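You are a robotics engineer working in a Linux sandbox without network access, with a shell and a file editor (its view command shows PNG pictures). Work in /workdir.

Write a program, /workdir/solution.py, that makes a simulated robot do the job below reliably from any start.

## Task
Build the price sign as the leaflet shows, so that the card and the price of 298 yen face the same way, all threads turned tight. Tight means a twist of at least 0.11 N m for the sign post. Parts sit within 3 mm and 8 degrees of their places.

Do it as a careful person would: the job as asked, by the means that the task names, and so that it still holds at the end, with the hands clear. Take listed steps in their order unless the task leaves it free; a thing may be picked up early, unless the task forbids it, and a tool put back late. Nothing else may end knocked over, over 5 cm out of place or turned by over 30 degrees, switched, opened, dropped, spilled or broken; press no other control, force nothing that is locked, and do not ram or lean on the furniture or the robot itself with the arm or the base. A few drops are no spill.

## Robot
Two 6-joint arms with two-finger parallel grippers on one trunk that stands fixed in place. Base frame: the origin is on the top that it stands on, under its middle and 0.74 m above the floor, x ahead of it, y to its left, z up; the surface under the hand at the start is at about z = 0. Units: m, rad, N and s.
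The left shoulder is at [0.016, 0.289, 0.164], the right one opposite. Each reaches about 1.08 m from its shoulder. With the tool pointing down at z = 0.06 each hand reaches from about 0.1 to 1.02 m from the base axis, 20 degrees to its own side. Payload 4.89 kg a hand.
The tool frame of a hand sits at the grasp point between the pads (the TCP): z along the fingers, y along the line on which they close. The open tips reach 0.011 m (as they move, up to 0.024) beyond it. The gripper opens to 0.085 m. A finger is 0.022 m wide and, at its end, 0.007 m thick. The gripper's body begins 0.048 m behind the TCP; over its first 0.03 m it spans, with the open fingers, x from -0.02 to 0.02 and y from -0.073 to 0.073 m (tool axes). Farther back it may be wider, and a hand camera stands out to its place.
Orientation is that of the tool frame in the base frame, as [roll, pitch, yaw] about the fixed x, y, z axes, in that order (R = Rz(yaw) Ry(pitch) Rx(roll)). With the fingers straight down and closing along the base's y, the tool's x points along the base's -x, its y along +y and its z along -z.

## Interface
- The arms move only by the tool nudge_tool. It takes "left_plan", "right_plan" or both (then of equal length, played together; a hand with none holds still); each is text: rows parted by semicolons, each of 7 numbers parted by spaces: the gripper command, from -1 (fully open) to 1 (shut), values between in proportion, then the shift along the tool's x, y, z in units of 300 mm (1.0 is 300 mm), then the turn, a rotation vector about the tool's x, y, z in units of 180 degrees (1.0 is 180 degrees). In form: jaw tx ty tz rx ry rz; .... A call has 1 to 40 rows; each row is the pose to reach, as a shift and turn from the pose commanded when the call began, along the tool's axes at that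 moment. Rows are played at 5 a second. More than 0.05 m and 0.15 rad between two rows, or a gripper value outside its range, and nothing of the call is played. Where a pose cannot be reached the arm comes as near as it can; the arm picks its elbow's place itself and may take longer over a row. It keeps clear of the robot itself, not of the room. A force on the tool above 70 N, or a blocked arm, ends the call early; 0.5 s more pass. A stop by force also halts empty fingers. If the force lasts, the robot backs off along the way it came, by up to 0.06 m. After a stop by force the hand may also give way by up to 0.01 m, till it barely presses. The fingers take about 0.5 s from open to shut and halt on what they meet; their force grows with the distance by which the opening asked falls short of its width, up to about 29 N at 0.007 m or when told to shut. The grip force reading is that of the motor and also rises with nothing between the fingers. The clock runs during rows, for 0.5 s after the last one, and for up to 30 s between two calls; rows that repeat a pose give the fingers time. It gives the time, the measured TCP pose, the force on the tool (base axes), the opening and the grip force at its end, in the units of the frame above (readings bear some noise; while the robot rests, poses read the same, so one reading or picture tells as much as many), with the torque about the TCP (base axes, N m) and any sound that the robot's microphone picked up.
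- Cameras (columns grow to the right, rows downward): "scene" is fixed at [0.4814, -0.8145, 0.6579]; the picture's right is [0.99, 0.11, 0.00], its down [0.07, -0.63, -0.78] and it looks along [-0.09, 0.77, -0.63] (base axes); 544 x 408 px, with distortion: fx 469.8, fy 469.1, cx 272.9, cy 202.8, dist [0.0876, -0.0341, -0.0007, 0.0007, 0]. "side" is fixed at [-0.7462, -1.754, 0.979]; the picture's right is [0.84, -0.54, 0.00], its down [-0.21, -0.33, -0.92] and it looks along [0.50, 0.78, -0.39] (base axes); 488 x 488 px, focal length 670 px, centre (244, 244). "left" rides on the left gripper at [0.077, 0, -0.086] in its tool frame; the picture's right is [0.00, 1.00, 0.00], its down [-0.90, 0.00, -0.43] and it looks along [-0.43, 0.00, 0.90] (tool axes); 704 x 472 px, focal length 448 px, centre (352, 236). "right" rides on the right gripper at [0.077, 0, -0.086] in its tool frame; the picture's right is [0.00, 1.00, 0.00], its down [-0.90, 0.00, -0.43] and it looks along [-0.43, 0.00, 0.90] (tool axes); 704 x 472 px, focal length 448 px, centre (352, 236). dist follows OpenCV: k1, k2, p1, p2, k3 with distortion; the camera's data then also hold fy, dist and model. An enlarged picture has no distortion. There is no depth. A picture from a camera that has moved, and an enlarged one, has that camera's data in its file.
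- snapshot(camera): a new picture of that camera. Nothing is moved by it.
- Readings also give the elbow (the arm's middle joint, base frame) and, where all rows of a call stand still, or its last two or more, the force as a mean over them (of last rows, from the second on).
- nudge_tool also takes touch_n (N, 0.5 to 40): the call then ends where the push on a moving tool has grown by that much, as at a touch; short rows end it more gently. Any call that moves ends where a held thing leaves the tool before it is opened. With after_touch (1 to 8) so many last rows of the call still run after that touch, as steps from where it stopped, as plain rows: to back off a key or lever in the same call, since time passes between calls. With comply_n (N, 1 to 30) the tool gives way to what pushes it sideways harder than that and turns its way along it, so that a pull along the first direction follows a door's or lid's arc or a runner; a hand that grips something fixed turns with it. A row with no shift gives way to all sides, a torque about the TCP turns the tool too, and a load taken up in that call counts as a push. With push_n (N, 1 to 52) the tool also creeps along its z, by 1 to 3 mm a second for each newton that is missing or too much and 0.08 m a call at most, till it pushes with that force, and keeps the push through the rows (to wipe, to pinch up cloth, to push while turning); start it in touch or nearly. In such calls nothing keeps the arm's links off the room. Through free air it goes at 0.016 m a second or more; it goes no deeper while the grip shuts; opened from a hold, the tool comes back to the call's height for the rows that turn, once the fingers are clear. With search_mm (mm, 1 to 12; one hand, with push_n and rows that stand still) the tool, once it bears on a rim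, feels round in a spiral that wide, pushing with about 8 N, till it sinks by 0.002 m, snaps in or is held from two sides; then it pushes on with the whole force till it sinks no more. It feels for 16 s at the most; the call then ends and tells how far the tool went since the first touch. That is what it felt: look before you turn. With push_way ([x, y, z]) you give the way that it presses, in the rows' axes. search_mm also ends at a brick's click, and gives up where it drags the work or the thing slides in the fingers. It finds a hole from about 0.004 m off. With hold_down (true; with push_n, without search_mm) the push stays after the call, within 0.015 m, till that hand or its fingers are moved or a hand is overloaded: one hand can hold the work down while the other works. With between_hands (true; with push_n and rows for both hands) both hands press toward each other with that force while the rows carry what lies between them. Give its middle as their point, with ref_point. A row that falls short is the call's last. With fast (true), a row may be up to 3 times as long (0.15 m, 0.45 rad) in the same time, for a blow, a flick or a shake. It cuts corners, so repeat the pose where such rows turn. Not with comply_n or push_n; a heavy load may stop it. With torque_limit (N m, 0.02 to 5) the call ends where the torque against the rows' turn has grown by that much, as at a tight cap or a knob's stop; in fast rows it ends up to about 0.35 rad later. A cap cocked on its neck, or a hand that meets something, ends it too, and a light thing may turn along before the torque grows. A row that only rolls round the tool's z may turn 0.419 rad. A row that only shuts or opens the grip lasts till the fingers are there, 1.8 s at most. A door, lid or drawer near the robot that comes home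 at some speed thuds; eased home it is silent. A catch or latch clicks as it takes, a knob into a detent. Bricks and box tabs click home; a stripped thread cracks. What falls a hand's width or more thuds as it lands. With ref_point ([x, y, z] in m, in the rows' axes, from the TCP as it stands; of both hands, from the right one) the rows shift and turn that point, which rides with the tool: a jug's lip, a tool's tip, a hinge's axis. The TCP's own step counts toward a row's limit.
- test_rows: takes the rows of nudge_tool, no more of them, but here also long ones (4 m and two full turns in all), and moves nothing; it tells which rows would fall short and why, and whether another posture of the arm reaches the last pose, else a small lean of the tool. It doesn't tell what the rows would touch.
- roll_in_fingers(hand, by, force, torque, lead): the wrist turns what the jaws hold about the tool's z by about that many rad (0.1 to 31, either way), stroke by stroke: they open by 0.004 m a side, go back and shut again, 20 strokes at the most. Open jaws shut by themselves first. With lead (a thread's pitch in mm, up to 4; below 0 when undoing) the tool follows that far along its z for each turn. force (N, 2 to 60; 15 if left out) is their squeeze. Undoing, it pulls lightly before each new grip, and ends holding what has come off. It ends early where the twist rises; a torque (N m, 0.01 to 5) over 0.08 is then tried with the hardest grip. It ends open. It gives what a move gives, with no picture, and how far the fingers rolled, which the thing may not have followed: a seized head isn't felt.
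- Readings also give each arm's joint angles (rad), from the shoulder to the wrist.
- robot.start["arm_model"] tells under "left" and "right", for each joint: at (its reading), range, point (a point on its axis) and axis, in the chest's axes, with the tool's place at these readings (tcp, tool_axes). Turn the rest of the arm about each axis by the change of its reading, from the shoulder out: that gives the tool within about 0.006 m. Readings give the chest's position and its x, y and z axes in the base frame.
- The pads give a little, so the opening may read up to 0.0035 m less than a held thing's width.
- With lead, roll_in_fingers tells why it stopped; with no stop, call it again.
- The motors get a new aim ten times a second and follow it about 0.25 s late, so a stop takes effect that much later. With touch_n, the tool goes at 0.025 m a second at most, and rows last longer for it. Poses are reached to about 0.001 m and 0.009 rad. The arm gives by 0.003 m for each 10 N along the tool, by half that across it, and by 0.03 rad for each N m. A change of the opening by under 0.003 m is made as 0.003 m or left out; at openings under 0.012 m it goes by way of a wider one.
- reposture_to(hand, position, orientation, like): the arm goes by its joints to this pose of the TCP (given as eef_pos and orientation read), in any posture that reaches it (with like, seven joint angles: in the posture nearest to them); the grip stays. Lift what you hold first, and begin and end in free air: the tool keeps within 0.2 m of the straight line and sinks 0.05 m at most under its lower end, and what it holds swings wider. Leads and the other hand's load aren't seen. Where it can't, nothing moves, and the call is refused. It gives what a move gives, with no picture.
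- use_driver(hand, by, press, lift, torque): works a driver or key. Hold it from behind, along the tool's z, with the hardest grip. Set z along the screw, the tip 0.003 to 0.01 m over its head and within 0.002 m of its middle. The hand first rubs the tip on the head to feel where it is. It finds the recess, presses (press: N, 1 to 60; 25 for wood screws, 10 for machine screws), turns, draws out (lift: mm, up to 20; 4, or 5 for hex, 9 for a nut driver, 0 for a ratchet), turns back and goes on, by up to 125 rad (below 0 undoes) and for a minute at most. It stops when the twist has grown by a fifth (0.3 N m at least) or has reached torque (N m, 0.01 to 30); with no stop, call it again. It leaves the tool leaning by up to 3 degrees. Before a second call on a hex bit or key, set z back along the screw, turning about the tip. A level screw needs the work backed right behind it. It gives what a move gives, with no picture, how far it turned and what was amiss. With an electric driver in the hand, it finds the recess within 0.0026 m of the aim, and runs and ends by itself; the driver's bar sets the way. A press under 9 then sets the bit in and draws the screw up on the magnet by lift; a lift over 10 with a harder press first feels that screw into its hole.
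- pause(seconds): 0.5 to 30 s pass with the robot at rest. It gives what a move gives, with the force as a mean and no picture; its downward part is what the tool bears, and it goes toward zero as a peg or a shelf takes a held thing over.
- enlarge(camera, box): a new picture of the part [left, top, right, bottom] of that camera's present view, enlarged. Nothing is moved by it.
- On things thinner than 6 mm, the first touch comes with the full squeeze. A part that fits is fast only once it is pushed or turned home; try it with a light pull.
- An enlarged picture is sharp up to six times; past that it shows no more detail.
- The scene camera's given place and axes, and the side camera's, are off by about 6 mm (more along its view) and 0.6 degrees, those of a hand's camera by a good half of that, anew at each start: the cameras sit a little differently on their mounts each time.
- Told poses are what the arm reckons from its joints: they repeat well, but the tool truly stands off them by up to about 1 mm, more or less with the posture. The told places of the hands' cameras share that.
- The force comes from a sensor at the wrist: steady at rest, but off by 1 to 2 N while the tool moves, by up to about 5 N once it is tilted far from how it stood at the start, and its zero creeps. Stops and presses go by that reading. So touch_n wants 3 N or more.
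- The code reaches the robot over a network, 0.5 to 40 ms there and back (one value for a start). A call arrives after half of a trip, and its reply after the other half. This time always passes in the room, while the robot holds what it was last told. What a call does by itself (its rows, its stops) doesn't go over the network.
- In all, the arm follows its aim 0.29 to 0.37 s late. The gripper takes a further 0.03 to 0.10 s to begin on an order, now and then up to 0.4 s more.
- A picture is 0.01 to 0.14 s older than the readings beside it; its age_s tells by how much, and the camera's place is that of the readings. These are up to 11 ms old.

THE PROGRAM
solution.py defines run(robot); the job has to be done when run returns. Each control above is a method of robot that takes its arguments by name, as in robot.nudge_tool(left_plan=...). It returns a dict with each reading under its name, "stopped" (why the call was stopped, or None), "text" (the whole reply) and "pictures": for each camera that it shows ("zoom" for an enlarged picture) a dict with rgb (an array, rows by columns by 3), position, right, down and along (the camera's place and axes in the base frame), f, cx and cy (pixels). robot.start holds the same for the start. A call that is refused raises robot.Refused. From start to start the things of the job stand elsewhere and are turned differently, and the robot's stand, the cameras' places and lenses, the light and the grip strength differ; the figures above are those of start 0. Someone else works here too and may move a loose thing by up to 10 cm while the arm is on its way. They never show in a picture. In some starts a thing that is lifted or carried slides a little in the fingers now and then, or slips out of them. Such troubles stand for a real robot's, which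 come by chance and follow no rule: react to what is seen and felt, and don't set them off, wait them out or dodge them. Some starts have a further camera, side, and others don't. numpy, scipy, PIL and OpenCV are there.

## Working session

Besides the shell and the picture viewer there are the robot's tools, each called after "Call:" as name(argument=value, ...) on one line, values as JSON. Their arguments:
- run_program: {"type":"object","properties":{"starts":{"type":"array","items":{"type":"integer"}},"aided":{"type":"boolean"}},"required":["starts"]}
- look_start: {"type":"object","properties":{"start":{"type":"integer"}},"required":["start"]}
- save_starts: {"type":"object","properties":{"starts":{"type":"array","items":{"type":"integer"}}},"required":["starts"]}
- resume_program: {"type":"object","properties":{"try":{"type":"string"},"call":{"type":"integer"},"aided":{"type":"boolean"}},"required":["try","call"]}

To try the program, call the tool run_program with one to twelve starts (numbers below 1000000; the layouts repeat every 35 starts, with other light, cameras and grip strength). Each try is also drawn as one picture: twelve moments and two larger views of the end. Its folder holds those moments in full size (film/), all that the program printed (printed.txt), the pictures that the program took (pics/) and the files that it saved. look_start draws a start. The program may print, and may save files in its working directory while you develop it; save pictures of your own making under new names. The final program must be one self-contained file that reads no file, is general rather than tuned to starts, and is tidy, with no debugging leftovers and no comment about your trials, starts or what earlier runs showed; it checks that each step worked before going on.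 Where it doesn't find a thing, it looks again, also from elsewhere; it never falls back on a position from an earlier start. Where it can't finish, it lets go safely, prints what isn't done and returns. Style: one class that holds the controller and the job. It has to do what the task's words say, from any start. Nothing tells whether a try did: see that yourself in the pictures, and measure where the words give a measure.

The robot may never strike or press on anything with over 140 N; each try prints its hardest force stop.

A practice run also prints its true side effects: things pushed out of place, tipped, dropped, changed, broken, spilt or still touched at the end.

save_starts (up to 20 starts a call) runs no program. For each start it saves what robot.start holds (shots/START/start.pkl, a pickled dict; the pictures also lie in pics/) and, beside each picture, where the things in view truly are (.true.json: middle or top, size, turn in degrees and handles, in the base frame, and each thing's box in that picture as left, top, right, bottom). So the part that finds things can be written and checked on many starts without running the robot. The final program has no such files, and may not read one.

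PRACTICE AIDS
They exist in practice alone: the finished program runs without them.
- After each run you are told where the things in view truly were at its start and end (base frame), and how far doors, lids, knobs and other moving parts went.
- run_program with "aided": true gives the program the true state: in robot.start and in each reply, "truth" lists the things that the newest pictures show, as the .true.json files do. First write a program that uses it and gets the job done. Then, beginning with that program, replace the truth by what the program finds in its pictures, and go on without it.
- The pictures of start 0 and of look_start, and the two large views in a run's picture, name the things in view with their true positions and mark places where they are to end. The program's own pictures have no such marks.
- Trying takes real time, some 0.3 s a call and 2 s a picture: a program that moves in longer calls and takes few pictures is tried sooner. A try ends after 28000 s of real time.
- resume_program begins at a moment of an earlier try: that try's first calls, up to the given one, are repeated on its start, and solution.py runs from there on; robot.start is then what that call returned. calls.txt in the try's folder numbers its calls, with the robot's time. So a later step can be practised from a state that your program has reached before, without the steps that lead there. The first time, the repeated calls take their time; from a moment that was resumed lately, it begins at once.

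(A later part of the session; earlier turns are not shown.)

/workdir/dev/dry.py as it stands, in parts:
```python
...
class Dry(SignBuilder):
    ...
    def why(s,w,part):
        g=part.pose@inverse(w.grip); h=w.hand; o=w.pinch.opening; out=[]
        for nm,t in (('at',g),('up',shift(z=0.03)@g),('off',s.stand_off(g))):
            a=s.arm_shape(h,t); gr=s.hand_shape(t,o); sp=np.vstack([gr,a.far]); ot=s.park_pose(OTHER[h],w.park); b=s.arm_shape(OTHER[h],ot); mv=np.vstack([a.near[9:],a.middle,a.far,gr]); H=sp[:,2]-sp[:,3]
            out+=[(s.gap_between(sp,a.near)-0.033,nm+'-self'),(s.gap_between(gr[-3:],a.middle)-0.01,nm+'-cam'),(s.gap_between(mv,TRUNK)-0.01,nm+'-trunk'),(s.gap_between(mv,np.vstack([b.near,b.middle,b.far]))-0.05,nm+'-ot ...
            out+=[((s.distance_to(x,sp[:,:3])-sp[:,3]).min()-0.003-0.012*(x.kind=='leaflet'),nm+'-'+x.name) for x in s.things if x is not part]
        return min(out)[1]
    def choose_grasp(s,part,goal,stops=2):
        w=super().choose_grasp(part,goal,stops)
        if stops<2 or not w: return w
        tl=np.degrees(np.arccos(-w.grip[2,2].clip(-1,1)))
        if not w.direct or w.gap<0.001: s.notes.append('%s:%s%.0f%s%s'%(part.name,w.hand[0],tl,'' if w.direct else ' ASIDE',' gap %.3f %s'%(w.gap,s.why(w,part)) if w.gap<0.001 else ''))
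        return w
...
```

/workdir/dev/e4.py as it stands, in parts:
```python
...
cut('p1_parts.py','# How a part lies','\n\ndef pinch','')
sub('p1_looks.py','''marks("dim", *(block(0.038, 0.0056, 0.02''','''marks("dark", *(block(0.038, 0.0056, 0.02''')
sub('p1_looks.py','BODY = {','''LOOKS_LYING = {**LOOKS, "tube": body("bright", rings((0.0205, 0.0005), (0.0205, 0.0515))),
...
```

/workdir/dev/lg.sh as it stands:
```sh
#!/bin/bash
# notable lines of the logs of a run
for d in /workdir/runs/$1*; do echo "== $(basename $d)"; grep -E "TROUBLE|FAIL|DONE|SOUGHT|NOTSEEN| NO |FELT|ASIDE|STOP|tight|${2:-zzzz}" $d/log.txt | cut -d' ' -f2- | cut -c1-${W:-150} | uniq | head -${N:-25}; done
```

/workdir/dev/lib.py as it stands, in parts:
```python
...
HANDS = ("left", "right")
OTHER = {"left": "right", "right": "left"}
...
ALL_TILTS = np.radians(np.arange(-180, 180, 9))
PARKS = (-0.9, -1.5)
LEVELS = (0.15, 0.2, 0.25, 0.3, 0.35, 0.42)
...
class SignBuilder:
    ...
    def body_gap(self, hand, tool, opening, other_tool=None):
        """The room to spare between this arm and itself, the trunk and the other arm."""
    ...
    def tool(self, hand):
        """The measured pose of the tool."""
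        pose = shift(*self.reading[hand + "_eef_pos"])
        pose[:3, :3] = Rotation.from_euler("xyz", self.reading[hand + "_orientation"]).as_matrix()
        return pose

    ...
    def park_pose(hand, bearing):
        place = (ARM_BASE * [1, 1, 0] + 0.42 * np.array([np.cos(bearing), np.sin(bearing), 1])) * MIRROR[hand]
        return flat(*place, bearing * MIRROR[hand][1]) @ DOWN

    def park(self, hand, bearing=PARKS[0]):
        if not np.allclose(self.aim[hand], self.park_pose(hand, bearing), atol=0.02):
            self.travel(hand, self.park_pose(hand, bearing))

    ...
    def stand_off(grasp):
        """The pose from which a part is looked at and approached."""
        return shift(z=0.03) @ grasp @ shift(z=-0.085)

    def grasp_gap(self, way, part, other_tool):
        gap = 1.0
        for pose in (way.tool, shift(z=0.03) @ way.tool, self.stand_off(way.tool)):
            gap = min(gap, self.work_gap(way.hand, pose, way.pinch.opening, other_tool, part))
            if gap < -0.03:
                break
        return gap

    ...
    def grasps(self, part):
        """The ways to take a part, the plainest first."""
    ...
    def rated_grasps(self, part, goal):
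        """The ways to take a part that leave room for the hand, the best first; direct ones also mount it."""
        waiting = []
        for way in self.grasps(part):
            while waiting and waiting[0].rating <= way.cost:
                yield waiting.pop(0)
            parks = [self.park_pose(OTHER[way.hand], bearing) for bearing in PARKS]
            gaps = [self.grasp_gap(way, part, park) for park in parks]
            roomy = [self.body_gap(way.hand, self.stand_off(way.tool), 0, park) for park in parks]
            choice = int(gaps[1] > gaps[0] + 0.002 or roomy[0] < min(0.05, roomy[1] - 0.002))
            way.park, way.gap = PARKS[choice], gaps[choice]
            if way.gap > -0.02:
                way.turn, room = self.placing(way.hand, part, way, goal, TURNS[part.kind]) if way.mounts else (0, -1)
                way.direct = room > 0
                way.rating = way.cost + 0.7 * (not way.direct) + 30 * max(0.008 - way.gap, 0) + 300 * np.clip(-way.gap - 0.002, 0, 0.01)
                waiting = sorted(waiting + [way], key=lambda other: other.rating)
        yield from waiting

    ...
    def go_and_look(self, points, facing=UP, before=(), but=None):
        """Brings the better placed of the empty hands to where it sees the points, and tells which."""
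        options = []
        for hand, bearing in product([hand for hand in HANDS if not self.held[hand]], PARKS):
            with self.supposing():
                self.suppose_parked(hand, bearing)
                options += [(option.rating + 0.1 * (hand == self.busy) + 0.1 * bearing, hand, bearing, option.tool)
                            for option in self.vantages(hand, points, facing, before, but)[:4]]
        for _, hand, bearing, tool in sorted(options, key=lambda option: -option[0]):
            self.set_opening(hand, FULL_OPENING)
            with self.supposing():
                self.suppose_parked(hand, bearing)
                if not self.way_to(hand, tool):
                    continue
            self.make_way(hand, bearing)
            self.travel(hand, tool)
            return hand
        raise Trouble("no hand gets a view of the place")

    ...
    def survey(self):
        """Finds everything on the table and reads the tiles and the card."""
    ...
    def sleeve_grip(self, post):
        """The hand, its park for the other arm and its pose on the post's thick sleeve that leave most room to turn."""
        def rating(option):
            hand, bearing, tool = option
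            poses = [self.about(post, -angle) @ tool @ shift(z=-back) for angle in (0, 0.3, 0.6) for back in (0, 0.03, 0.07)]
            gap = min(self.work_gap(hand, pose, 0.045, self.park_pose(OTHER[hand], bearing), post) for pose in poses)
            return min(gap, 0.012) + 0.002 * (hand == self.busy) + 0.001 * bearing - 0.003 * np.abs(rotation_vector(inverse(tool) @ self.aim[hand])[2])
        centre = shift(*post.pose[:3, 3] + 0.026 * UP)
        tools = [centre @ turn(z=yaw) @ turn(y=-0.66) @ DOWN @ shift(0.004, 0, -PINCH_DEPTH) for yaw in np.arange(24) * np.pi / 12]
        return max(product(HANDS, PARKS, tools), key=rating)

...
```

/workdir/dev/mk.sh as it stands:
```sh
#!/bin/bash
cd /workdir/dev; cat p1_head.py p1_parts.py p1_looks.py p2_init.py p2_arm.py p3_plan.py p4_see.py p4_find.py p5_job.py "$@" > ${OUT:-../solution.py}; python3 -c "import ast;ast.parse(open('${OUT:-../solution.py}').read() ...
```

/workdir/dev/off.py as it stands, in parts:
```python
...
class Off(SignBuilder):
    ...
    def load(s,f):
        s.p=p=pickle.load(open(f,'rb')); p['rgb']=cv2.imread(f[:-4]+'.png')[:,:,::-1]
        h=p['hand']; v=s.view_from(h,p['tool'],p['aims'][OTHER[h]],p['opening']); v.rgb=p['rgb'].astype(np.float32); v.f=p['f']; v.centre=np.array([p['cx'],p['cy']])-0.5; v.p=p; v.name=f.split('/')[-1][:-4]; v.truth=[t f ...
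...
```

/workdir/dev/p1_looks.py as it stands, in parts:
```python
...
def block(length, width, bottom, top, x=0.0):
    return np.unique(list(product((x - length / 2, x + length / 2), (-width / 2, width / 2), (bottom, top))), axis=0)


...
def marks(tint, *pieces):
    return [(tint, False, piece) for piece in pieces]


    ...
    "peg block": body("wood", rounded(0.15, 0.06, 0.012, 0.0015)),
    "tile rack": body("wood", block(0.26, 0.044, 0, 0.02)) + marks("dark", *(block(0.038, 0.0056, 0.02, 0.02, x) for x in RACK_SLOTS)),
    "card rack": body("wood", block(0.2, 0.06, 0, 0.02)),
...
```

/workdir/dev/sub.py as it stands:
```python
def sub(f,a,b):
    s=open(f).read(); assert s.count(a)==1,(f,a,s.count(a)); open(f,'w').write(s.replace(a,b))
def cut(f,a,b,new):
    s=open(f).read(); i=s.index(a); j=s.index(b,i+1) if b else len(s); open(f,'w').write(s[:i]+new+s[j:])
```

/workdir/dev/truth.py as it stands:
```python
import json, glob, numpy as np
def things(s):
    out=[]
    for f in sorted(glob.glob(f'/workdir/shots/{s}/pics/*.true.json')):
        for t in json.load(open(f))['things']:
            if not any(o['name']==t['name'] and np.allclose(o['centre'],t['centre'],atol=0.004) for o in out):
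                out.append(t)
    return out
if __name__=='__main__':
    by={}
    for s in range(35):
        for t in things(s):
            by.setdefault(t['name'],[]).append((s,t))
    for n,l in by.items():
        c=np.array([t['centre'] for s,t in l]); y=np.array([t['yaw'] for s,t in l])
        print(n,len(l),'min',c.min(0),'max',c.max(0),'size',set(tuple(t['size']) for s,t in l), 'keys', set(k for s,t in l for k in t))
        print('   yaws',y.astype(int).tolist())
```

```bash
cd /workdir/dev; N=14 W=170 ./lg.sh 025 'STRAIGHT|search' | grep -v tight
```

```text
== 025_start1
c29 v15   search tile rack 8 [('0.62/0.70', [0.249, 0.429]), ('0.49/0.33', [0.498, 0.421])]
c145 v29 TROUBLE the black rail sits too far askew in the fingers; looking again
c157 v33 SOUGHT black rail [0.52 0.2  0.  ] -> [0.52  0.201 0.   ] up 1.00 on None true-est [-0.7 0.1 0.0] tilt 0
c185 v40 TROUBLE the fingers met something on their way to the tile 2; looking again
c188 v41   confirm tile rack NO 0.00/0 w0.00 doubt [2.0 2.0] [0.0 0.0] 
c190 v42   confirm tile rack NO 0.86/184 w0.00 doubt [0.1 0.1] [0.3 1.4] true-est [-0.9 -1.6 0.0] tilt 0
c190 v42   confirm tile rack NO 0.86/184 w0.00 doubt [0.1 0.1] [0.0 -0.0] true-est [-0.9 -1.6 0.0] tilt 0
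c190 v42   confirm tile rack NO 0.32/175 w0.00 doubt [0.3 0.2] [0.0 -0.0] true-est [63.5 -0.3 0.0] tilt 0
c190 v42   confirm tile rack NO 0.27/184 w0.00 doubt [0.2 0.2] [-1.9 1.0] true-est [-64.3 -0.3 0.0] tilt 0
c192 v43 SOUGHT tile 2 [0.238 0.381 0.006] -> [0.238 0.381 0.006] up 1.00 on tile rack true-est [-0.4 -0.5 -0.0] tilt 0
c197 v45 TROUBLE the fingers met something on their way to the tile 2; looking again
c200 v46   confirm tile rack NO 0.00/0 w0.00 doubt [2.0 2.0] [0.0 0.0] 
== 025_start11
c29 v15   search tile rack 8 [('0.59/0.65', [0.23, 0.269]), ('0.47/0.36', [0.507, 0.278])]
c189 v27   STOP stopped in row 7 (left hand): the held thing left the tool; the commanded pose is now the measured one
c189 v27 TROUBLE the left arm did not get there (stopped in row 7 (left hand): the held thing left the tool; the commanded pose is now the measured one); looking again
c194 v28 SOUGHT black rail [ 0.246 -0.01   0.   ] -> [ 0.221 -0.006  0.   ] up 1.00 on None true-est [0.0 -0.6 0.0] tilt 0
c229 v36   FELT [0.1 0.8 -14.3]  it sank and bears again, or is held from two sides; the comm
c262 v44   FELT [-0.8 -0.7 -15.2]  it sank and bears again, or is held from two sides; the comm
c265 v45 grasp tile yen left tilt 36 w5 lean 36 gap 0.006 ASIDE
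c403 v77   look NOTSEEN 0.39/62 0.50/62 0.35/62 [-0.0 -0.1] true-est [-0.6 -1.1 -0.0] tilt 1
c406 v78 SOUGHT card [0.517 0.293 0.006] -> [0.517 0.294 0.006] up 1.00 on card rack true-est [-0.1 -0.5 -0.0] tilt 1
c410 v80   look NOTSEEN 0.34/62 0.50/62 0.34/62 [-0.6 0.6] true-est [0.3 -2.1 0.0] tilt 1
c413 v81 SOUGHT card [0.518 0.294 0.006] -> [0.517 0.294 0.006] up 1.00 on card rack true-est [-0.3 -0.8 -0.0] tilt 1
c474 v94   STRAIGHT 0.72/59 0.17/70 0.07/68 true-est [-0.4 0.6 0.0] tilt 0
== 025_start16
c29 v15   search tile rack 8 [('0.66/0.54', [0.318, 0.195]), ('0.34/0.37', [0.462, 0.183])]
c31 v16   search tile rack 9 [('0.63/0.49', [0.319, 0.195]), ('0.25/0.33', [0.462, 0.183])]
c33 v17   search tile rack 10 [('0.63/0.49', [0.319, 0.195]), ('0.25/0.33', [0.462, 0.183])]
c35 v18   search tile rack 11 [('0.63/0.52', [0.319, 0.195]), ('0.25/0.31', [0.465, 0.22])]
c37 v19   search tile rack 12 [('0.63/0.52', [0.319, 0.195]), ('0.25/0.31', [0.465, 0.22])]
c40 v20   search tile rack 13 [('0.63/0.52', [0.319, 0.195]), ('0.25/0.31', [0.465, 0.22])]
c43 v21   search tile rack 14 [('0.63/0.52', [0.319, 0.195]), ('0.25/0.31', [0.465, 0.22])]
c46 v22   search tile rack 15 [('0.63/0.52', [0.319, 0.195]), ('0.25/0.31', [0.465, 0.22])]
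c48 v23   search tile rack 16 [('0.63/0.52', [0.319, 0.195]), ('0.25/0.31', [0.465, 0.22])]
c51 v24   search tile rack 17 [('0.63/0.52', [0.319, 0.195]), ('0.25/0.31', [0.465, 0.22])]
c53 v25   search tile rack 18 [('0.63/0.52', [0.319, 0.195]), ('0.25/0.31', [0.465, 0.22])]
c53 v25 FAIL <run_path>.Trouble: a tile rack is nowhere to be seen ['run 1781', 'build 1666', 'survey 1152']
== 025_start20
c29 v15   search tile rack 8 [('0.66/0.48', [0.3, 0.348]), ('0.30/0.21', [0.414, 0.36])]
c31 v16   search tile rack 9 [('0.61/0.52', [0.3, 0.348]), ('0.27/0.14', [0.48, -0.205])]
c33 v17   search tile rack 10 [('0.61/0.52', [0.3, 0.348]), ('0.27/0.15', [0.48, -0.205])]
c36 v18   search tile rack 11 [('0.61/0.52', [0.3, 0.348]), ('0.27/0.15', [0.48, -0.205])]
c39 v19   search tile rack 12 [('0.61/0.52', [0.3, 0.348]), ('0.27/0.15', [0.48, -0.205])]
c41 v20   search tile rack 13 [('0.61/0.52', [0.3, 0.348]), ('0.23/0.27', [0.431, 0.369])]
c43 v21   search tile rack 14 [('0.61/0.52', [0.3, 0.348]), ('0.23/0.27', [0.431, 0.369])]
c45 v22   search tile rack 15 [('0.60/0.51', [0.3, 0.348]), ('0.23/0.27', [0.431, 0.369])]
c48 v23   search tile rack 16 [('0.59/0.46', [0.3, 0.348]), ('0.27/0.34', [0.421, 0.382])]
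c51 v24   search tile rack 17 [('0.59/0.46', [0.3, 0.348]), ('0.27/0.34', [0.421, 0.382])]
c53 v25   search tile rack 18 [('0.59/0.46', [0.3, 0.348]), ('0.27/0.34', [0.421, 0.382])]
c53 v25 FAIL <run_path>.Trouble: a tile rack is nowhere to be seen ['run 1781', 'build 1666', 'survey 1152']
== 025_start21
c29 v15   search tile rack 8 [('0.66/0.59', [0.334, 0.305]), ('0.46/0.34', [0.483, 0.347])]
c29 v15   search flag 8 [('0.62/0.73', [0.177, -0.411])]
c45 v20 TROUBLE the post is not between the fingers; looking again
c53 v22 SOUGHT post [0.358 0.113 0.   ] -> [0.358 0.115 0.016] up 1.00 on foot true-est [-0.1 2.3 -2.2] tilt 0
c169 v34   FELT [0.1 -0.2 -80.5] 
c182 v37   STOP stopped in row 5 (right hand): the held thing left the tool; the commanded pose is now the measured one
c182 v37 TROUBLE the right arm did not get there (stopped in row 5 (right hand): the held thing left the tool; the commanded pose is now the measured one); looking again
c193 v40 SOUGHT tile 2 [0.331 0.254 0.   ] -> [0.331 0.254 0.006] up 1.00 on tile rack true-est [-0.0 0.5 -0.1] tilt 0
c208 v43   FELT [1.1 0.2 -14.3] : it sank and bears again, or is held from two sides; the com
c265 v55   FELT [0.3 -0.8 -15.5]  it sank and bears again, or is held from two sides; the comm
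c271 v57   look NOTSEEN 0.50/56 [0.0 0.0] true-est [-1.3 -0.1 0.0] tilt 0
c274 v58 SOUGHT tube [ 0.253 -0.151  0.   ] -> [ 0.253 -0.15   0.   ] up 1.00 on None true-est [-0.6 1.0 0.0] tilt 0
== 025_start23
c159 v33   FELT [-2.6 2.0 -13.4]  it sank and bears again, or is held from two sides; the comm
c176 v37   FELT [0.8 -2.1 -13.4]  it sank and bears again, or is held from two sides; the comm
c193 v41   FELT [0.0 0.6 -13.7]  it sank and bears again, or is held from two sides; the comm
c269 v60   FELT [-2.4 1.0 -35.7]  it sank and bears again, or is held from two sides; the comm
c346 v79   STRAIGHT 0.80/55 0.16/68 0.16/55 true-est [0.3 0.1 0.0] tilt 0
c348 v79 DONE cpu 78
== 025_start29
c29 v15   search tile rack 8 [('0.67/0.55', [0.307, 0.31]), ('0.45/0.31', [0.429, 0.274])]
c166 v33   FELT [-0.8 0.6 -14.0]  it sank and bears again, or is held from two sides; the comm
c183 v37   FELT [-0.9 0.4 -13.9]  it sank and bears again, or is held from two sides; the comm
c216 v45   FELT [-2.4 0.3 -13.5]  it sank and bears again, or is held from two sides; the comm
c358 v78   STRAIGHT 0.93/51 0.09/62 0.03/50 true-est [-0.6 -0.5 0.0] tilt 0
c359 v78 DONE cpu 79
== 025_start30
c29 v15   search tile rack 8 [('0.70/0.52', [0.318, 0.363]), ('0.34/0.30', [0.431, 0.387])]
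c31 v16   search tile rack 9 [('0.63/0.55', [0.318, 0.363]), ('0.27/0.31', [0.429, 0.376])]
c33 v17   search tile rack 10 [('0.63/0.55', [0.318, 0.363]), ('0.27/0.31', [0.429, 0.376])]
c36 v18   search tile rack 11 [('0.63/0.55', [0.318, 0.363]), ('0.27/0.31', [0.429, 0.376])]
c39 v19   search tile rack 12 [('0.63/0.55', [0.318, 0.363]), ('0.27/0.31', [0.429, 0.376])]
c42 v20   search tile rack 13 [('0.63/0.55', [0.318, 0.363]), ('0.27/0.31', [0.429, 0.376])]
c45 v21   search tile rack 14 [('0.63/0.55', [0.318, 0.363]), ('0.29/0.28', [0.428, 0.373])]
c47 v22   search tile rack 15 [('0.63/0.55', [0.318, 0.363]), ('0.29/0.28', [0.428, 0.373])]
c49 v23   search tile rack 16 [('0.63/0.55', [0.318, 0.363]), ('0.28/0.23', [0.427, 0.364])]
c52 v24   search tile rack 17 [('0.63/0.55', [0.318, 0.363]), ('0.28/0.23', [0.427, 0.364])]
c55 v25   search tile rack 18 [('0.63/0.55', [0.318, 0.363]), ('0.28/0.23', [0.427, 0.364])]
c55 v25 FAIL <run_path>.Trouble: a tile rack is nowhere to be seen ['run 1781', 'build 1666', 'survey 1152']
== 025_start33
c29 v15   search tile rack 8 [('0.59/0.62', [0.235, 0.323]), ('0.48/0.31', [0.503, 0.207])]
c139 v29   FELT [-0.1 0.0 -80.0] 
c190 v41   FELT [-0.2 -1.6 -15.0] : it sank and bears again, or is held from two sides; the com
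c194 v42 grasp tile yen left tilt 63 w5 lean 63 gap 0.002 ASIDE
c230 v50   FELT [-0.1 -2.5 -13.6]  it sank and bears again, or is held from two sides; the comm
c363 v82   STRAIGHT 0.95/58 0.32/68 0.48/69 true-est [-0.5 -0.4 0.0] tilt 0
c364 v82 DONE cpu 81
== 025_start34
c29 v15   search tile rack 8 [('0.65/0.46', [0.272, 0.398]), ('0.43/0.31', [0.406, 0.378])]
c31 v16   search tile rack 9 [('0.62/0.48', [0.272, 0.398]), ('0.40/0.26', [0.401, 0.386])]
c33 v17   search tile rack 10 [('0.57/0.54', [0.272, 0.398]), ('0.34/0.31', [0.399, 0.391])]
c35 v18   search tile rack 11 [('0.57/0.54', [0.272, 0.398]), ('0.34/0.31', [0.399, 0.391])]
c38 v19   search tile rack 12 [('0.57/0.54', [0.272, 0.398]), ('0.34/0.31', [0.399, 0.391])]
c41 v20   search tile rack 13 [('0.57/0.54', [0.272, 0.398]), ('0.34/0.31', [0.399, 0.391])]
c44 v21   search tile rack 14 [('0.57/0.54', [0.272, 0.398]), ('0.34/0.31', [0.399, 0.391])]
c46 v22   search tile rack 15 [('0.57/0.54', [0.272, 0.398]), ('0.34/0.31', [0.399, 0.391])]
c49 v23   search tile rack 16 [('0.57/0.54', [0.272, 0.398]), ('0.34/0.31', [0.399, 0.391])]
c51 v24   search tile rack 17 [('0.57/0.54', [0.272, 0.398]), ('0.34/0.31', [0.399, 0.391])]
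c54 v25   search tile rack 18 [('0.57/0.54', [0.272, 0.398]), ('0.34/0.31', [0.399, 0.391])]
c54 v25 FAIL <run_path>.Trouble: a tile rack is nowhere to be seen ['run 1781', 'build 1666', 'survey 1152']
== 025_start4
c29 v15   search tile rack 8 [('0.68/0.43', [0.258, 0.446]), ('0.28/0.31', [0.416, 0.399])]
c31 v16   search tile rack 9 [('0.61/0.54', [0.26, 0.446]), ('0.26/0.27', [0.443, 0.439])]
c33 v17   search tile rack 10 [('0.61/0.54', [0.26, 0.446]), ('0.26/0.27', [0.443, 0.439])]
c36 v18   search tile rack 11 [('0.61/0.54', [0.26, 0.446]), ('0.26/0.27', [0.443, 0.439])]
c39 v19   search tile rack 12 [('0.61/0.54', [0.26, 0.446]), ('0.26/0.27', [0.443, 0.439])]
c41 v20   search tile rack 13 [('0.61/0.54', [0.26, 0.446]), ('0.26/0.27', [0.443, 0.439])]
c43 v21   search tile rack 14 [('0.61/0.55', [0.26, 0.446]), ('0.33/0.17', [0.439, 0.408])]
c45 v22   search tile rack 15 [('0.61/0.55', [0.26, 0.446]), ('0.33/0.17', [0.439, 0.408])]
c47 v23   search tile rack 16 [('0.60/0.50', [0.26, 0.445]), ('0.33/0.17', [0.439, 0.408])]
c50 v24   search tile rack 17 [('0.62/0.46', [0.26, 0.446]), ('0.31/0.21', [0.447, 0.421])]
c53 v25   search tile rack 18 [('0.62/0.46', [0.26, 0.446]), ('0.31/0.21', [0.447, 0.421])]
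c53 v25 FAIL <run_path>.Trouble: a tile rack is nowhere to be seen ['run 1781', 'build 1666', 'survey 1152']
== 025_start6
c29 v15   search tile rack 8 [('0.66/0.64', [0.345, 0.426]), ('0.32/0.39', [0.432, 0.409])]
c133 v25 grasp black rail left tilt 24 w17 lean 24 gap 0.005 ASIDE
c183 v37   FELT [0.4 1.1 -14.9]  it sank and bears again, or is held from two sides; the comm
c216 v45   FELT [-1.1 0.4 -13.8]  it sank and bears again, or is held from two sides; the comm
c233 v49   FELT [0.4 -2.0 -15.4]  it sank and bears again, or is held from two sides; the comm
c299 v65   look NOTSEEN 0.00/48 [0.0 0.0] true-est [41.3 42.9 0.0] tilt 0
c302 v66 SOUGHT cap [ 0.294 -0.094  0.   ] -> [ 0.254 -0.137  0.   ] up 1.00 on None true-est [0.6 -0.3 0.0] tilt 0
c384 v85   STRAIGHT 0.62/52 0.15/66 0.29/64 true-est [1.3 -0.3 0.0] tilt 1
c385 v85 DONE cpu 83
```

```bash
cd /workdir/dev; python3 - <<'E'
from sub import *
sub('p1_looks.py','marks("dark", *(block(0.038, 0.0056','marks("dim", *(block(0.038, 0.0056')
E
sed -n '/grasp black rail/,$p' ../runs/025_start1/log.txt | cut -d' ' -f2- | cut -c1-170 | head -44; tail -3 ../runs/025_start1/log.txt | cut -c1-200; ls ../runs/025_start1/film
```

```text
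c129 v25 grasp black rail right tilt 0 w17 lean 0 gap 0.020 direct
c132 v26   look ok 0.74/96 [-0.3 0.3] true-est [-1.5 -0.7 0.0] tilt 0
c134 v27   look ok 1.00/72 [-0.4 -0.2] true-est [-1.1 -0.6 0.0] tilt 0
c141 v28   load 0.89/62 [6.3 -1.6] -20.5deg true-est [-4.0 0.4 1.3] tilt 21
c141 v28   confirm foot ok 0.98/132 w0.81 doubt [0.1 0.1] [0.5 -0.5] true-est [-0.1 0.4 0.5] tilt 0
c144 v29   side 0.88/111 [-3.5 0.7] -0.6deg true-est [-0.7 -0.2 0.1] tilt 1
c145 v29 TROUBLE the black rail sits too far askew in the fingers; looking again
c147 v30   load 0.97/51 [-0.2 -1.7] 0.5deg true-est [-0.5 -0.1 1.8] tilt 1
c149 v31   load 0.98/55 [-0.8 1.5] 2.5deg true-est [-0.2 -0.4 -0.9] tilt 0
c151 v31   lowered 4 left -0.5 
c153 v31 SEEK black rail
c153 v31 SEEKHOLDER foot
c155 v32   confirm foot ok 0.83/210 w0.97 doubt [0.1 0.1] [0.4 0.0] true-est [-0.6 0.4 0.5] tilt 0
c155 v32   sight 1 3s [('0.27/65', [0.31, 0.109, 0.048], np.float64(1.0))]
c157 v33   sight 2 5s [('0.89/165', [0.52, 0.201, 0.0], np.float64(1.0))]
c157 v33 SOUGHT black rail [0.52 0.2  0.  ] -> [0.52  0.201 0.   ] up 1.00 on None true-est [-0.7 0.1 0.0] tilt 0
c157 v33 grasp black rail left tilt 0 w17 lean 0 gap 0.010 direct
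c162 v34   look ok 1.00/96 [0.1 -0.1] true-est [-0.8 0.2 0.0] tilt 0
c164 v35   look ok 1.00/68 [-0.1 0.4] true-est [-0.7 -0.2 0.0] tilt 0
c169 v36   load 1.00/38 [-0.2 -1.5] 0.8deg true-est [0.0 0.0 1.7] tilt 0
c169 v36   confirm foot ok 1.00/129 w1.00 doubt [0.1 0.1] [-0.9 0.6] true-est [0.3 -0.2 0.5] tilt 0
c172 v37   side 0.82/114 [0.1 -0.7] 0.0deg true-est [-0.1 0.1 1.2] tilt 0
c177 v37   lowered 5 left -0.6 
c180 v38   SEAT black rail 0.97/32 [0.5 -0.1 -0.4] true-est [-0.3 0.2 0.0] tilt 0
c180 v38 grasp tile 2 left tilt 45 w5 lean 45 gap -0.010 direct
c182 v39   look ok 0.92/40 0.92/40 0.92/40 [-0.4 -0.3] true-est [0.0 -0.5 -0.0] tilt 0
c184 v40   look ok 1.00/47 1.00/30 1.00/47 [0.3 -0.0] true-est [-0.3 -0.5 -0.0] tilt 0
c185 v40 TROUBLE the fingers met something on their way to the tile 2; looking again
c186 v40 SEEK tile 2
c186 v40 SEEKHOLDER foot
c188 v41   confirm foot ok 0.99/113 w1.00 doubt [0.1 0.0] [-0.4 0.1] true-est [0.8 -0.3 0.5] tilt 0
c188 v41 SEEKHOLDER tile rack
c188 v41   confirm tile rack NO 0.00/0 w0.00 doubt [2.0 2.0] [0.0 0.0] 
c190 v42   confirm tile rack NO 0.86/184 w0.00 doubt [0.1 0.1] [0.3 1.4] true-est [-0.9 -1.6 0.0] tilt 0
c190 v42   confirm tile rack NO 0.86/184 w0.00 doubt [0.1 0.1] [0.0 -0.0] true-est [-0.9 -1.6 0.0] tilt 0
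c190 v42   confirm tile rack NO 0.32/175 w0.00 doubt [0.3 0.2] [0.0 -0.0] true-est [63.5 -0.3 0.0] tilt 0
c190 v42   confirm tile rack NO 0.27/184 w0.00 doubt [0.2 0.2] [-1.9 1.0] true-est [-64.3 -0.3 0.0] tilt 0
c192 v43   confirm tile rack ok 0.78/362 w0.62 doubt [0.1 0.1] [0.0 0.4] true-est [-0.5 -0.7 0.0] tilt 0
c192 v43   sight 3 15s [('1.05/90', [0.238, 0.381, 0.006], np.float64(1.0))]
c192 v43 SOUGHT tile 2 [0.238 0.381 0.006] -> [0.238 0.381 0.006] up 1.00 on tile rack true-est [-0.4 -0.5 -0.0] tilt 0
c192 v43 grasp tile 2 left tilt 45 w5 lean 45 gap -0.009 direct
c194 v44   look ok 0.86/32 0.92/26 0.82/29 [0.3 0.8] true-est [-0.7 -1.3 -0.0] tilt 0
c196 v45   look ok 1.00/13 1.00/15 1.00/13 [-0.2 -0.3] true-est [-0.4 -1.0 -0.0] tilt 0
c197 v45 TROUBLE the fingers met something on their way to the tile 2; looking again
839 c259 v69   look ok 1.00/27 1.00/47 0.21/47 [-0.4 0.1] true-est [0.2 -1.8 -0.2] tilt 0
841 c260 v69 TROUBLE the fingers met something on their way to the tile 2; looking again
841 c260 v69 FAIL <run_path>.Trouble: the tile 2 could not be mounted ['run 1781', 'build 1668', 'mount 1661']
00_0s.png
01_18s.png
02_72s.png
03_93s.png
04_150s.png
05_225s.png
06_302s.png
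07_395s.png
08_472s.png
09_554s.png
10_747s.png
11_843s.png
```

View /workdir/runs/025_start1/film.png

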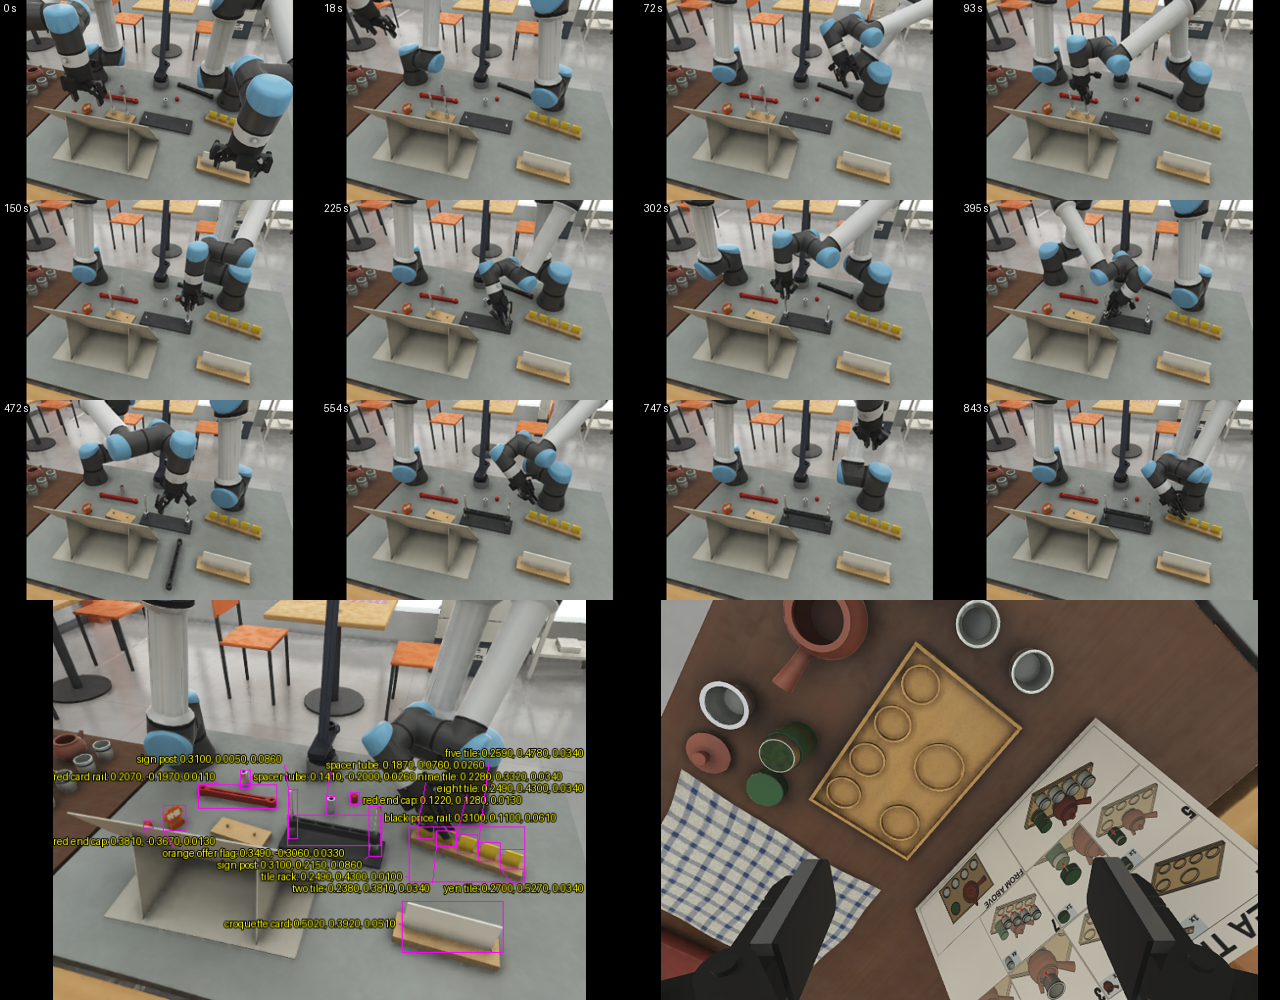

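```bash
cd /workdir/dev; OUT=lib.py ./mk.sh x_log.py; cat > t24.py <<'E'
from dry import *
import lib
for st,names in ((1,['tile 2','tile 9','tile 8','tile yen']),(21,['flag']),(14,['tile yen']),(33,['tile yen']),(17,['tile 8'])):
  d=Dry(st); d.survey()
  for name in names:
    part=[t for t in d.things if t.name==name][0]
    ways=d.grasps(part); out=[]
    for h in HANDS:
      for b in (-0.9,-1.5,-1.9,-2.3,0.0):
        if h=='left' and name!='flag' and b!=-0.9 or h=='right' and name=='flag' and b!=-0.9: continue
        ws=[(d.grasp_gap(w,part,d.park_pose(OTHER[h],b)),w) for w in ways if w.hand==h]
        if not ws: out.append(f'{h[0]}{b}: none'); continue
        g,w=max(ws,key=lambda x:x[0]); w.park=b
        out.append('%s%.1f: %.3f t%.0f %s'%(h[0],b,g,np.degrees(np.arccos(-w.tool[2,2].clip(-1,1))),d.why(w,part)))
    print(st,name,' | '.join(out))
E
python3 t24.py; grep -A3 "grasp tile 2" ../runs/025_start1/log.txt | grep grasp | cut -c1-100; grep -n "" ../runs/025_start1/calls.txt | sed -n '186p' | cut -c1-400
```

```text
1 tile 2 l-0.9: 0.003 t54 at-tile 9 | r-0.9: -0.060 t63 up-other | r-1.5: -0.005 t54 up-other | r-1.9: 0.006 t36 at-tile rack | r-2.3: 0.007 t12 at-tile rack | r0.0: -0.029 t24 up-other
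1 tile 9 l-0.9: 0.006 t54 at-tile rack | r-0.9: -0.029 t63 up-other | r-1.5: 0.006 t36 at-tile rack | r-1.9: 0.007 t12 at-tile rack | r-2.3: 0.008 t0 at-tile rack | r0.0: -0.026 t12 up-other
1 tile 8 l-0.9: -0.005 t45 at-self | r-0.9: -0.092 t63 up-other | r-1.5: -0.033 t63 up-other | r-1.9: -0.002 t54 up-other | r-2.3: 0.005 t36 at-tile 9 | r0.0: -0.014 t0 at-other
1 tile yen l-0.9: 0.007 t12 at-tile rack | r-0.9: -0.099 t36 at-other | r-1.5: -0.082 t63 up-other | r-1.9: -0.033 t63 up-other | r-2.3: -0.020 t45 at-tile 2 | r0.0: -0.025 t24 at-other
21 flag l-0.9: -0.079 t63 up-other | l-1.5: -0.025 t63 at-other | l-1.9: -0.025 t63 at-other | l-2.3: -0.025 t63 at-other | l0.0: -0.029 t63 up-other | r-0.9: -0.008 t63 at-self
14 tile yen l-0.9: 0.007 t12 at-tile rack | r-0.9: -0.025 t63 up-other | r-1.5: 0.005 t45 at-tile 5 | r-1.9: 0.007 t12 at-tile rack | r-2.3: 0.008 t0 at-tile rack | r0.0: 0.001 t0 at-other
33 tile yen l-0.9: 0.003 t63 up-self | r-0.9: -0.085 t63 up-other | r-1.5: -0.025 t63 up-other | r-1.9: -0.006 t45 up-other | r-2.3: 0.006 t36 at-tile rack | r0.0: -0.019 t0 at-other
17 tile 8 l-0.9: 0.007 t12 at-tile rack | r-0.9: -0.043 t63 up-other | r-1.5: -0.001 t54 at-tile 9 | r-1.9: 0.007 t12 at-tile rack | r-2.3: 0.008 t0 at-tile rack | r0.0: 0.007 t0 at-other
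546 c180 v38 grasp tile 2 left tilt 45 w5 lean 45 gap -0.010 direct
579 c192 v43 grasp tile 2 left tilt 45 w5 lean 45 gap -0.009 direct
628 c204 v48 grasp tile 2 left tilt 45 w5 lean 45 gap -0.009 direct
675 c217 v53 grasp tile 2 left tilt 45 w5 lean 45 gap -0.010 direct
723 c229 v58 grasp tile 2 left tilt 45 w5 lean 45 gap -0.010 direct
776 c243 v63 grasp tile 2 left tilt 45 w5 lean 45 gap -0.010 direct
817 c254 v67 grasp tile 2 left tilt 45 w5 lean 45 gap -0.010 direct
186:186 560.5 s nudge_tool
```

```bash
cd /workdir/dev; python3 - <<'E'
import pickle,glob,cv2,numpy as np
s=pickle.load(open('/workdir/shots/0/start.pkl','rb'))
print([ (j['range']) for j in s['arm_model']['left']['joints']] if 'joints' in s['arm_model']['left'] else str(s['arm_model']['left'])[:600])
ims=[]
for st in range(35):
    s=pickle.load(open(f'/workdir/shots/{st}/start.pkl','rb'))
    if 'side' in s['pictures']: ims.append(s['pictures']['side']['rgb'][:,:,::-1])
print(len(ims)); ims=[cv2.resize(i,(420,420)) for i in ims[:6]]
cv2.imwrite('m1.png',np.vstack([np.hstack(ims[:3]),np.hstack(ims[3:6])]))
E
```

```text
{'at': [0.32306, 0.17558, 0.0, 1.56399, 1.73905, 1.5708, 0.32341], 'range': [[-2.96706, 2.96706], [-1.65806, 1.95477], [0.0, 0.0], [0.03491, 2.86234], [-1.15192, 4.76475], [-2.96706, 2.96706], [-3.05433, 3.05433]], 'point': [[0.06, 0.42, 0.0], [0.0162, 0.2891, 0.0], [0.0162, 0.2891, 0.0], [0.1282, 0.3898, 0.4185], [0.4946, 0.2671, 0.3527], [0.4543, 0.1467, 0.3527], [0.5491, 0.115, 0.2527]], 'axis': [[0.0, 0.0, -1.0], [0.3174, 0.9483, 0.0], [0.0, 0.0, 0.0], [0.3174, 0.9483, 0.0], [-0.3174, -0.9483, 0.0], [0.9483, -0.3174, -0.0004], [0.0004, -0.0001, 1.0]], 'slides': [False, False, False, False,
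35
```

View /workdir/dev/m1.png

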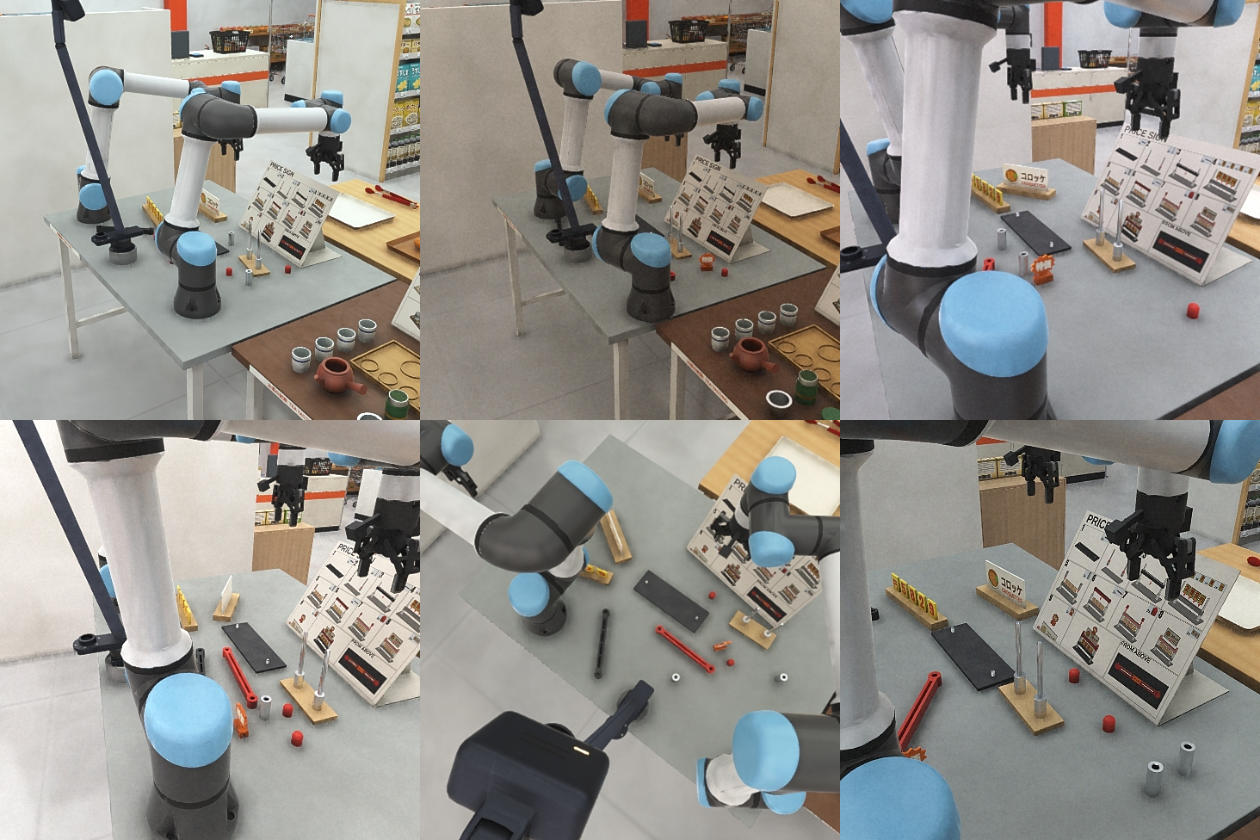

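```bash
cd /workdir/dev; python3 - <<'E'
from sub import *
sub('p1_head.py','PARKS = (-0.9, -1.5)','PARKS = (-0.9, -1.5, -2.2)')
cut('p3_plan.py','            parks = [self.park_pose(OTHER[way.hand], bearing) for bearing in PARKS]','            if way.gap > -0.02:','''            way.park = self.best_park(way.hand, [way.tool, self.stand_off(way.tool)])
            way.gap = self.grasp_gap(way, part, self.park_pose(OTHER[way.hand], way.park))
''')
sub('p3_plan.py','''    def park(self, hand, bearing=PARKS[0]):''','''    def best_park(self, hand, poses):
        """The nearest bearing at which the other arm leaves this one room at these poses."""
        gaps = [min(self.body_gap(hand, pose, 0, self.park_pose(OTHER[hand], bearing)) for pose in poses) for bearing in PARKS]
        return next(bearing for bearing, gap in zip(PARKS, gaps) if gap > min(0.04, max(gaps) - 0.002))

    def park(self, hand, bearing=PARKS[0]):''')
sub('p3_plan.py','way.rating = way.cost + 0.7 * (not way.direct) + 30 * max(0.008 - way.gap, 0) + 300 * np.clip(-way.gap - 0.002, 0, 0.01)',
 'way.rating = way.cost + 0.7 * (not way.direct) + 30 * max(0.008 - way.gap, 0) + 400 * np.clip(-way.gap, 0, 0.01)')
sub('p4_find.py','if not self.held[hand]], PARKS):','if not self.held[hand]], PARKS[:2]):')
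sub('p5_job.py','return max(product(HANDS, PARKS, tools), key=rating)','return max(product(HANDS, PARKS[:2], tools), key=rating)')
E
OUT=lib.py ./mk.sh x_log.py; (for g in "1 3 4 5 6 11 14 16" "17 21 22 23 24 30 33 34"; do OMP_NUM_THREADS=1 timeout 560 python3 dry.py 0 $g > dryb_${g%% *}.txt 2>&1 & done; wait); cat dryb_*.txt | cut -c1-220
```

```text
1 ok cpu 27 tile 2:l45 gap -0.010 at-self; tile 9:l36 ASIDE; tile 8:l45 ASIDE gap -0.005 at-self
3 ok cpu 31 tile yen:l45 ASIDE
4 ok cpu 25 tile 8:l36 ASIDE
5 ok cpu 22 black rail:l54 ASIDE
6 ok cpu 41 black rail:r24 ASIDE
11 ok cpu 31 tile yen:l36 ASIDE
14 ok cpu 26 tile yen:l0 gap -0.001 at-self
16 ok cpu 28 sleeve -0.002; tile 2:r12 ASIDE gap -0.001 at-post; tile 9:r0 gap -0.014 at-tile 2
17 ok cpu 33 tile 8:l0 gap -0.001 at-self; red rail:l0 ASIDE
21 ok cpu 33 flag:r36 ASIDE gap -0.008 at-self
22 ok cpu 24 tile yen:l36 ASIDE
23 ok cpu 23 tile 2:l0 gap -0.001 at-self; tile 9:l0 gap 0.001 at-self
24 ok cpu 29 red rail:r54 ASIDE
30 ok cpu 74 black rail:l24 ASIDE
33 ok cpu 27 tile yen:l63 ASIDE
34 ok cpu 26 cap:l0 gap 0.001 up-red railTraceback (most recent call last):
  File "<stdin>", line 2, in <module>
  File "/workdir/dev/sub.py", line 2, in sub
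    s=open(f).read(); assert s.count(a)==1,(f,a,s.count(a)); open(f,'w').write(s.replace(a,b))
                             ^^^^^^^^^^^^^
AssertionError: ('p1_head.py', 'PARKS = (-0.9, -1.5)', 0)
```

```bash
cd /workdir/dev; grep -n "^PARKS" p*.py; python3 - <<'E'
from sub import *
sub('p1_parts.py','PARKS = (-0.9, -1.5)','PARKS = (-0.9, -1.5, -2.2)')
cut('p3_plan.py','            parks = [self.park_pose(OTHER[way.hand], bearing) for bearing in PARKS]','            if way.gap > -0.02:','''            way.park = self.best_park(way.hand, [way.tool, self.stand_off(way.tool)])
            way.gap = self.grasp_gap(way, part, self.park_pose(OTHER[way.hand], way.park))
''')
sub('p3_plan.py','''    def park(self, hand, bearing=PARKS[0]):''','''    def best_park(self, hand, poses):
        """The nearest bearing at which the other arm leaves this one room at these poses."""
        gaps = [min(self.body_gap(hand, pose, 0, self.park_pose(OTHER[hand], bearing)) for pose in poses) for bearing in PARKS]
        return next(bearing for bearing, gap in zip(PARKS, gaps) if gap > min(0.04, max(gaps) - 0.002))

    def park(self, hand, bearing=PARKS[0]):''')
sub('p3_plan.py','way.rating = way.cost + 0.7 * (not way.direct) + 30 * max(0.008 - way.gap, 0) + 300 * np.clip(-way.gap - 0.002, 0, 0.01)',
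 'way.rating = way.cost + 0.7 * (not way.direct) + 30 * max(0.008 - way.gap, 0) + 400 * np.clip(-way.gap, 0, 0.01)')
sub('p4_find.py','if not self.held[hand]], PARKS):','if not self.held[hand]], PARKS[:2]):')
sub('p5_job.py','return max(product(HANDS, PARKS, tools), key=rating)','return max(product(HANDS, PARKS[:2], tools), key=rating)')
sub('dry.py',"if not w.direct or w.gap<0.001: s.notes.append('%s:%s%.0f%s%s'%(part.name,w.hand[0],tl,","if not w.direct or w.gap<0.001 or w.park<-2: s.notes.append('%s:%s%.0f%s%s'%(part.name,w.hand[0]+'B'*(w.park<-2),tl,")
E
OUT=lib.py ./mk.sh x_log.py; (for g in "1 3 4 5 6 11 14 16" "17 21 22 23 24 30 33 34"; do OMP_NUM_THREADS=1 timeout 560 python3 dry.py 0 $g > dryb_${g%% *}.txt 2>&1 & done; wait); cat dryb_*.txt | cut -c1-220; python3 -c "
import pickle;F=pickle.load(open('foot.pkl','rb'));print({k:F[k][:2,3].round(3).tolist() for k in (16,20,29)})"; grep -h -m1 "confirm foot" ../runs/025_start29/log.txt; python3 - <<'E'
import pickle,glob
for st in (16,20,29):
    f=sorted(glob.glob(f'/workdir/runs/025_start{st}/v0*.pkl'))[17]; p=pickle.load(open(f,'rb')); print(st,p['things'][0]['pose'][:2,3])
E
```

```text
p1_parts.py:63:PARKS = (-0.9, -1.5)
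1 ok cpu 25 tile 2:rB12; tile 9:rB0; tile 8:rB36 ASIDE; tube:lB12; cap:lB0; flag:lB0
3 ok cpu 28 tile 2:rB0; tile 8:rB0; tile yen:rB12 ASIDE; cap:lB0; flag:lB0
4 ok cpu 23 tile 2:rB12; tile 9:rB0; tile 8:rB24; tube:lB12
5 ok cpu 21 black rail:l54 ASIDE
6 ok cpu 25 black rail:rB0; tile 2:rB0; tile 9:rB0; flag:lB0
11 ok cpu 27 tile 2:rB0; tile 8:rB0; tile yen:rB12 ASIDE; cap:lB0
14 ok cpu 28 tile 8:rB0; tile yen:rB0; red rail:lB0; card:rB0
16 ok cpu 31 sleeve -0.002; tile 2:r12 ASIDE gap -0.001 at-post; tile 9:r0 gap -0.014 at-tile 2; tile yen:rB0; red rail:lB0; cap:lB0
17 ok cpu 33 tile 2:rB0; tile 9:rB0; tile 8:rB12; tube:lB12; red rail:l0 ASIDE
21 ok cpu 34 tile 8:rB0; tile yen:rB0; cap:lB0; flag:r36 ASIDE gap -0.008 at-self
22 ok cpu 31 tile 2:rB0; tile 9:rB0; tile 8:rB0; tile yen:rB24 ASIDE
23 ok cpu 23 tile 2:rB0; tile 9:rB0; tile 8:rB12; tube:lB12; red rail:lB0; cap:lB0
24 ok cpu 29 tile 8:rB0; tile yen:rB0; red rail:lB0 ASIDE
30 ok cpu 25 black rail:rB0; tile 2:rB0; tile 9:rB0; tile 8:rB0; tube:lB12; cap:lB0
33 ok cpu 28 tile 2:rB0; tile 9:rB0; tile 8:rB0; tile yen:rB24 ASIDE; tile yen:rB0; flag:lB0
34 ok cpu 27 tile 2:rB0; tile 9:rB0; tile 8:rB12; cap:l0 gap 0.001 up-red rail; cap:lB0; flag:lB0
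{16: [0.335, 0.015], 20: [0.35, 0.1], 29: [0.35, -0.08]}
95 c42 v20   confirm foot ok 1.00/191 w0.98 doubt [0.1 0.1] [0.1 1.1] true-est [0.1 -0.4 0.5] tilt 0
16 [ 0.35986534 -0.08997809]
20 [0.35899754 0.06036984]
29 [0.35932016 0.01017569]
```

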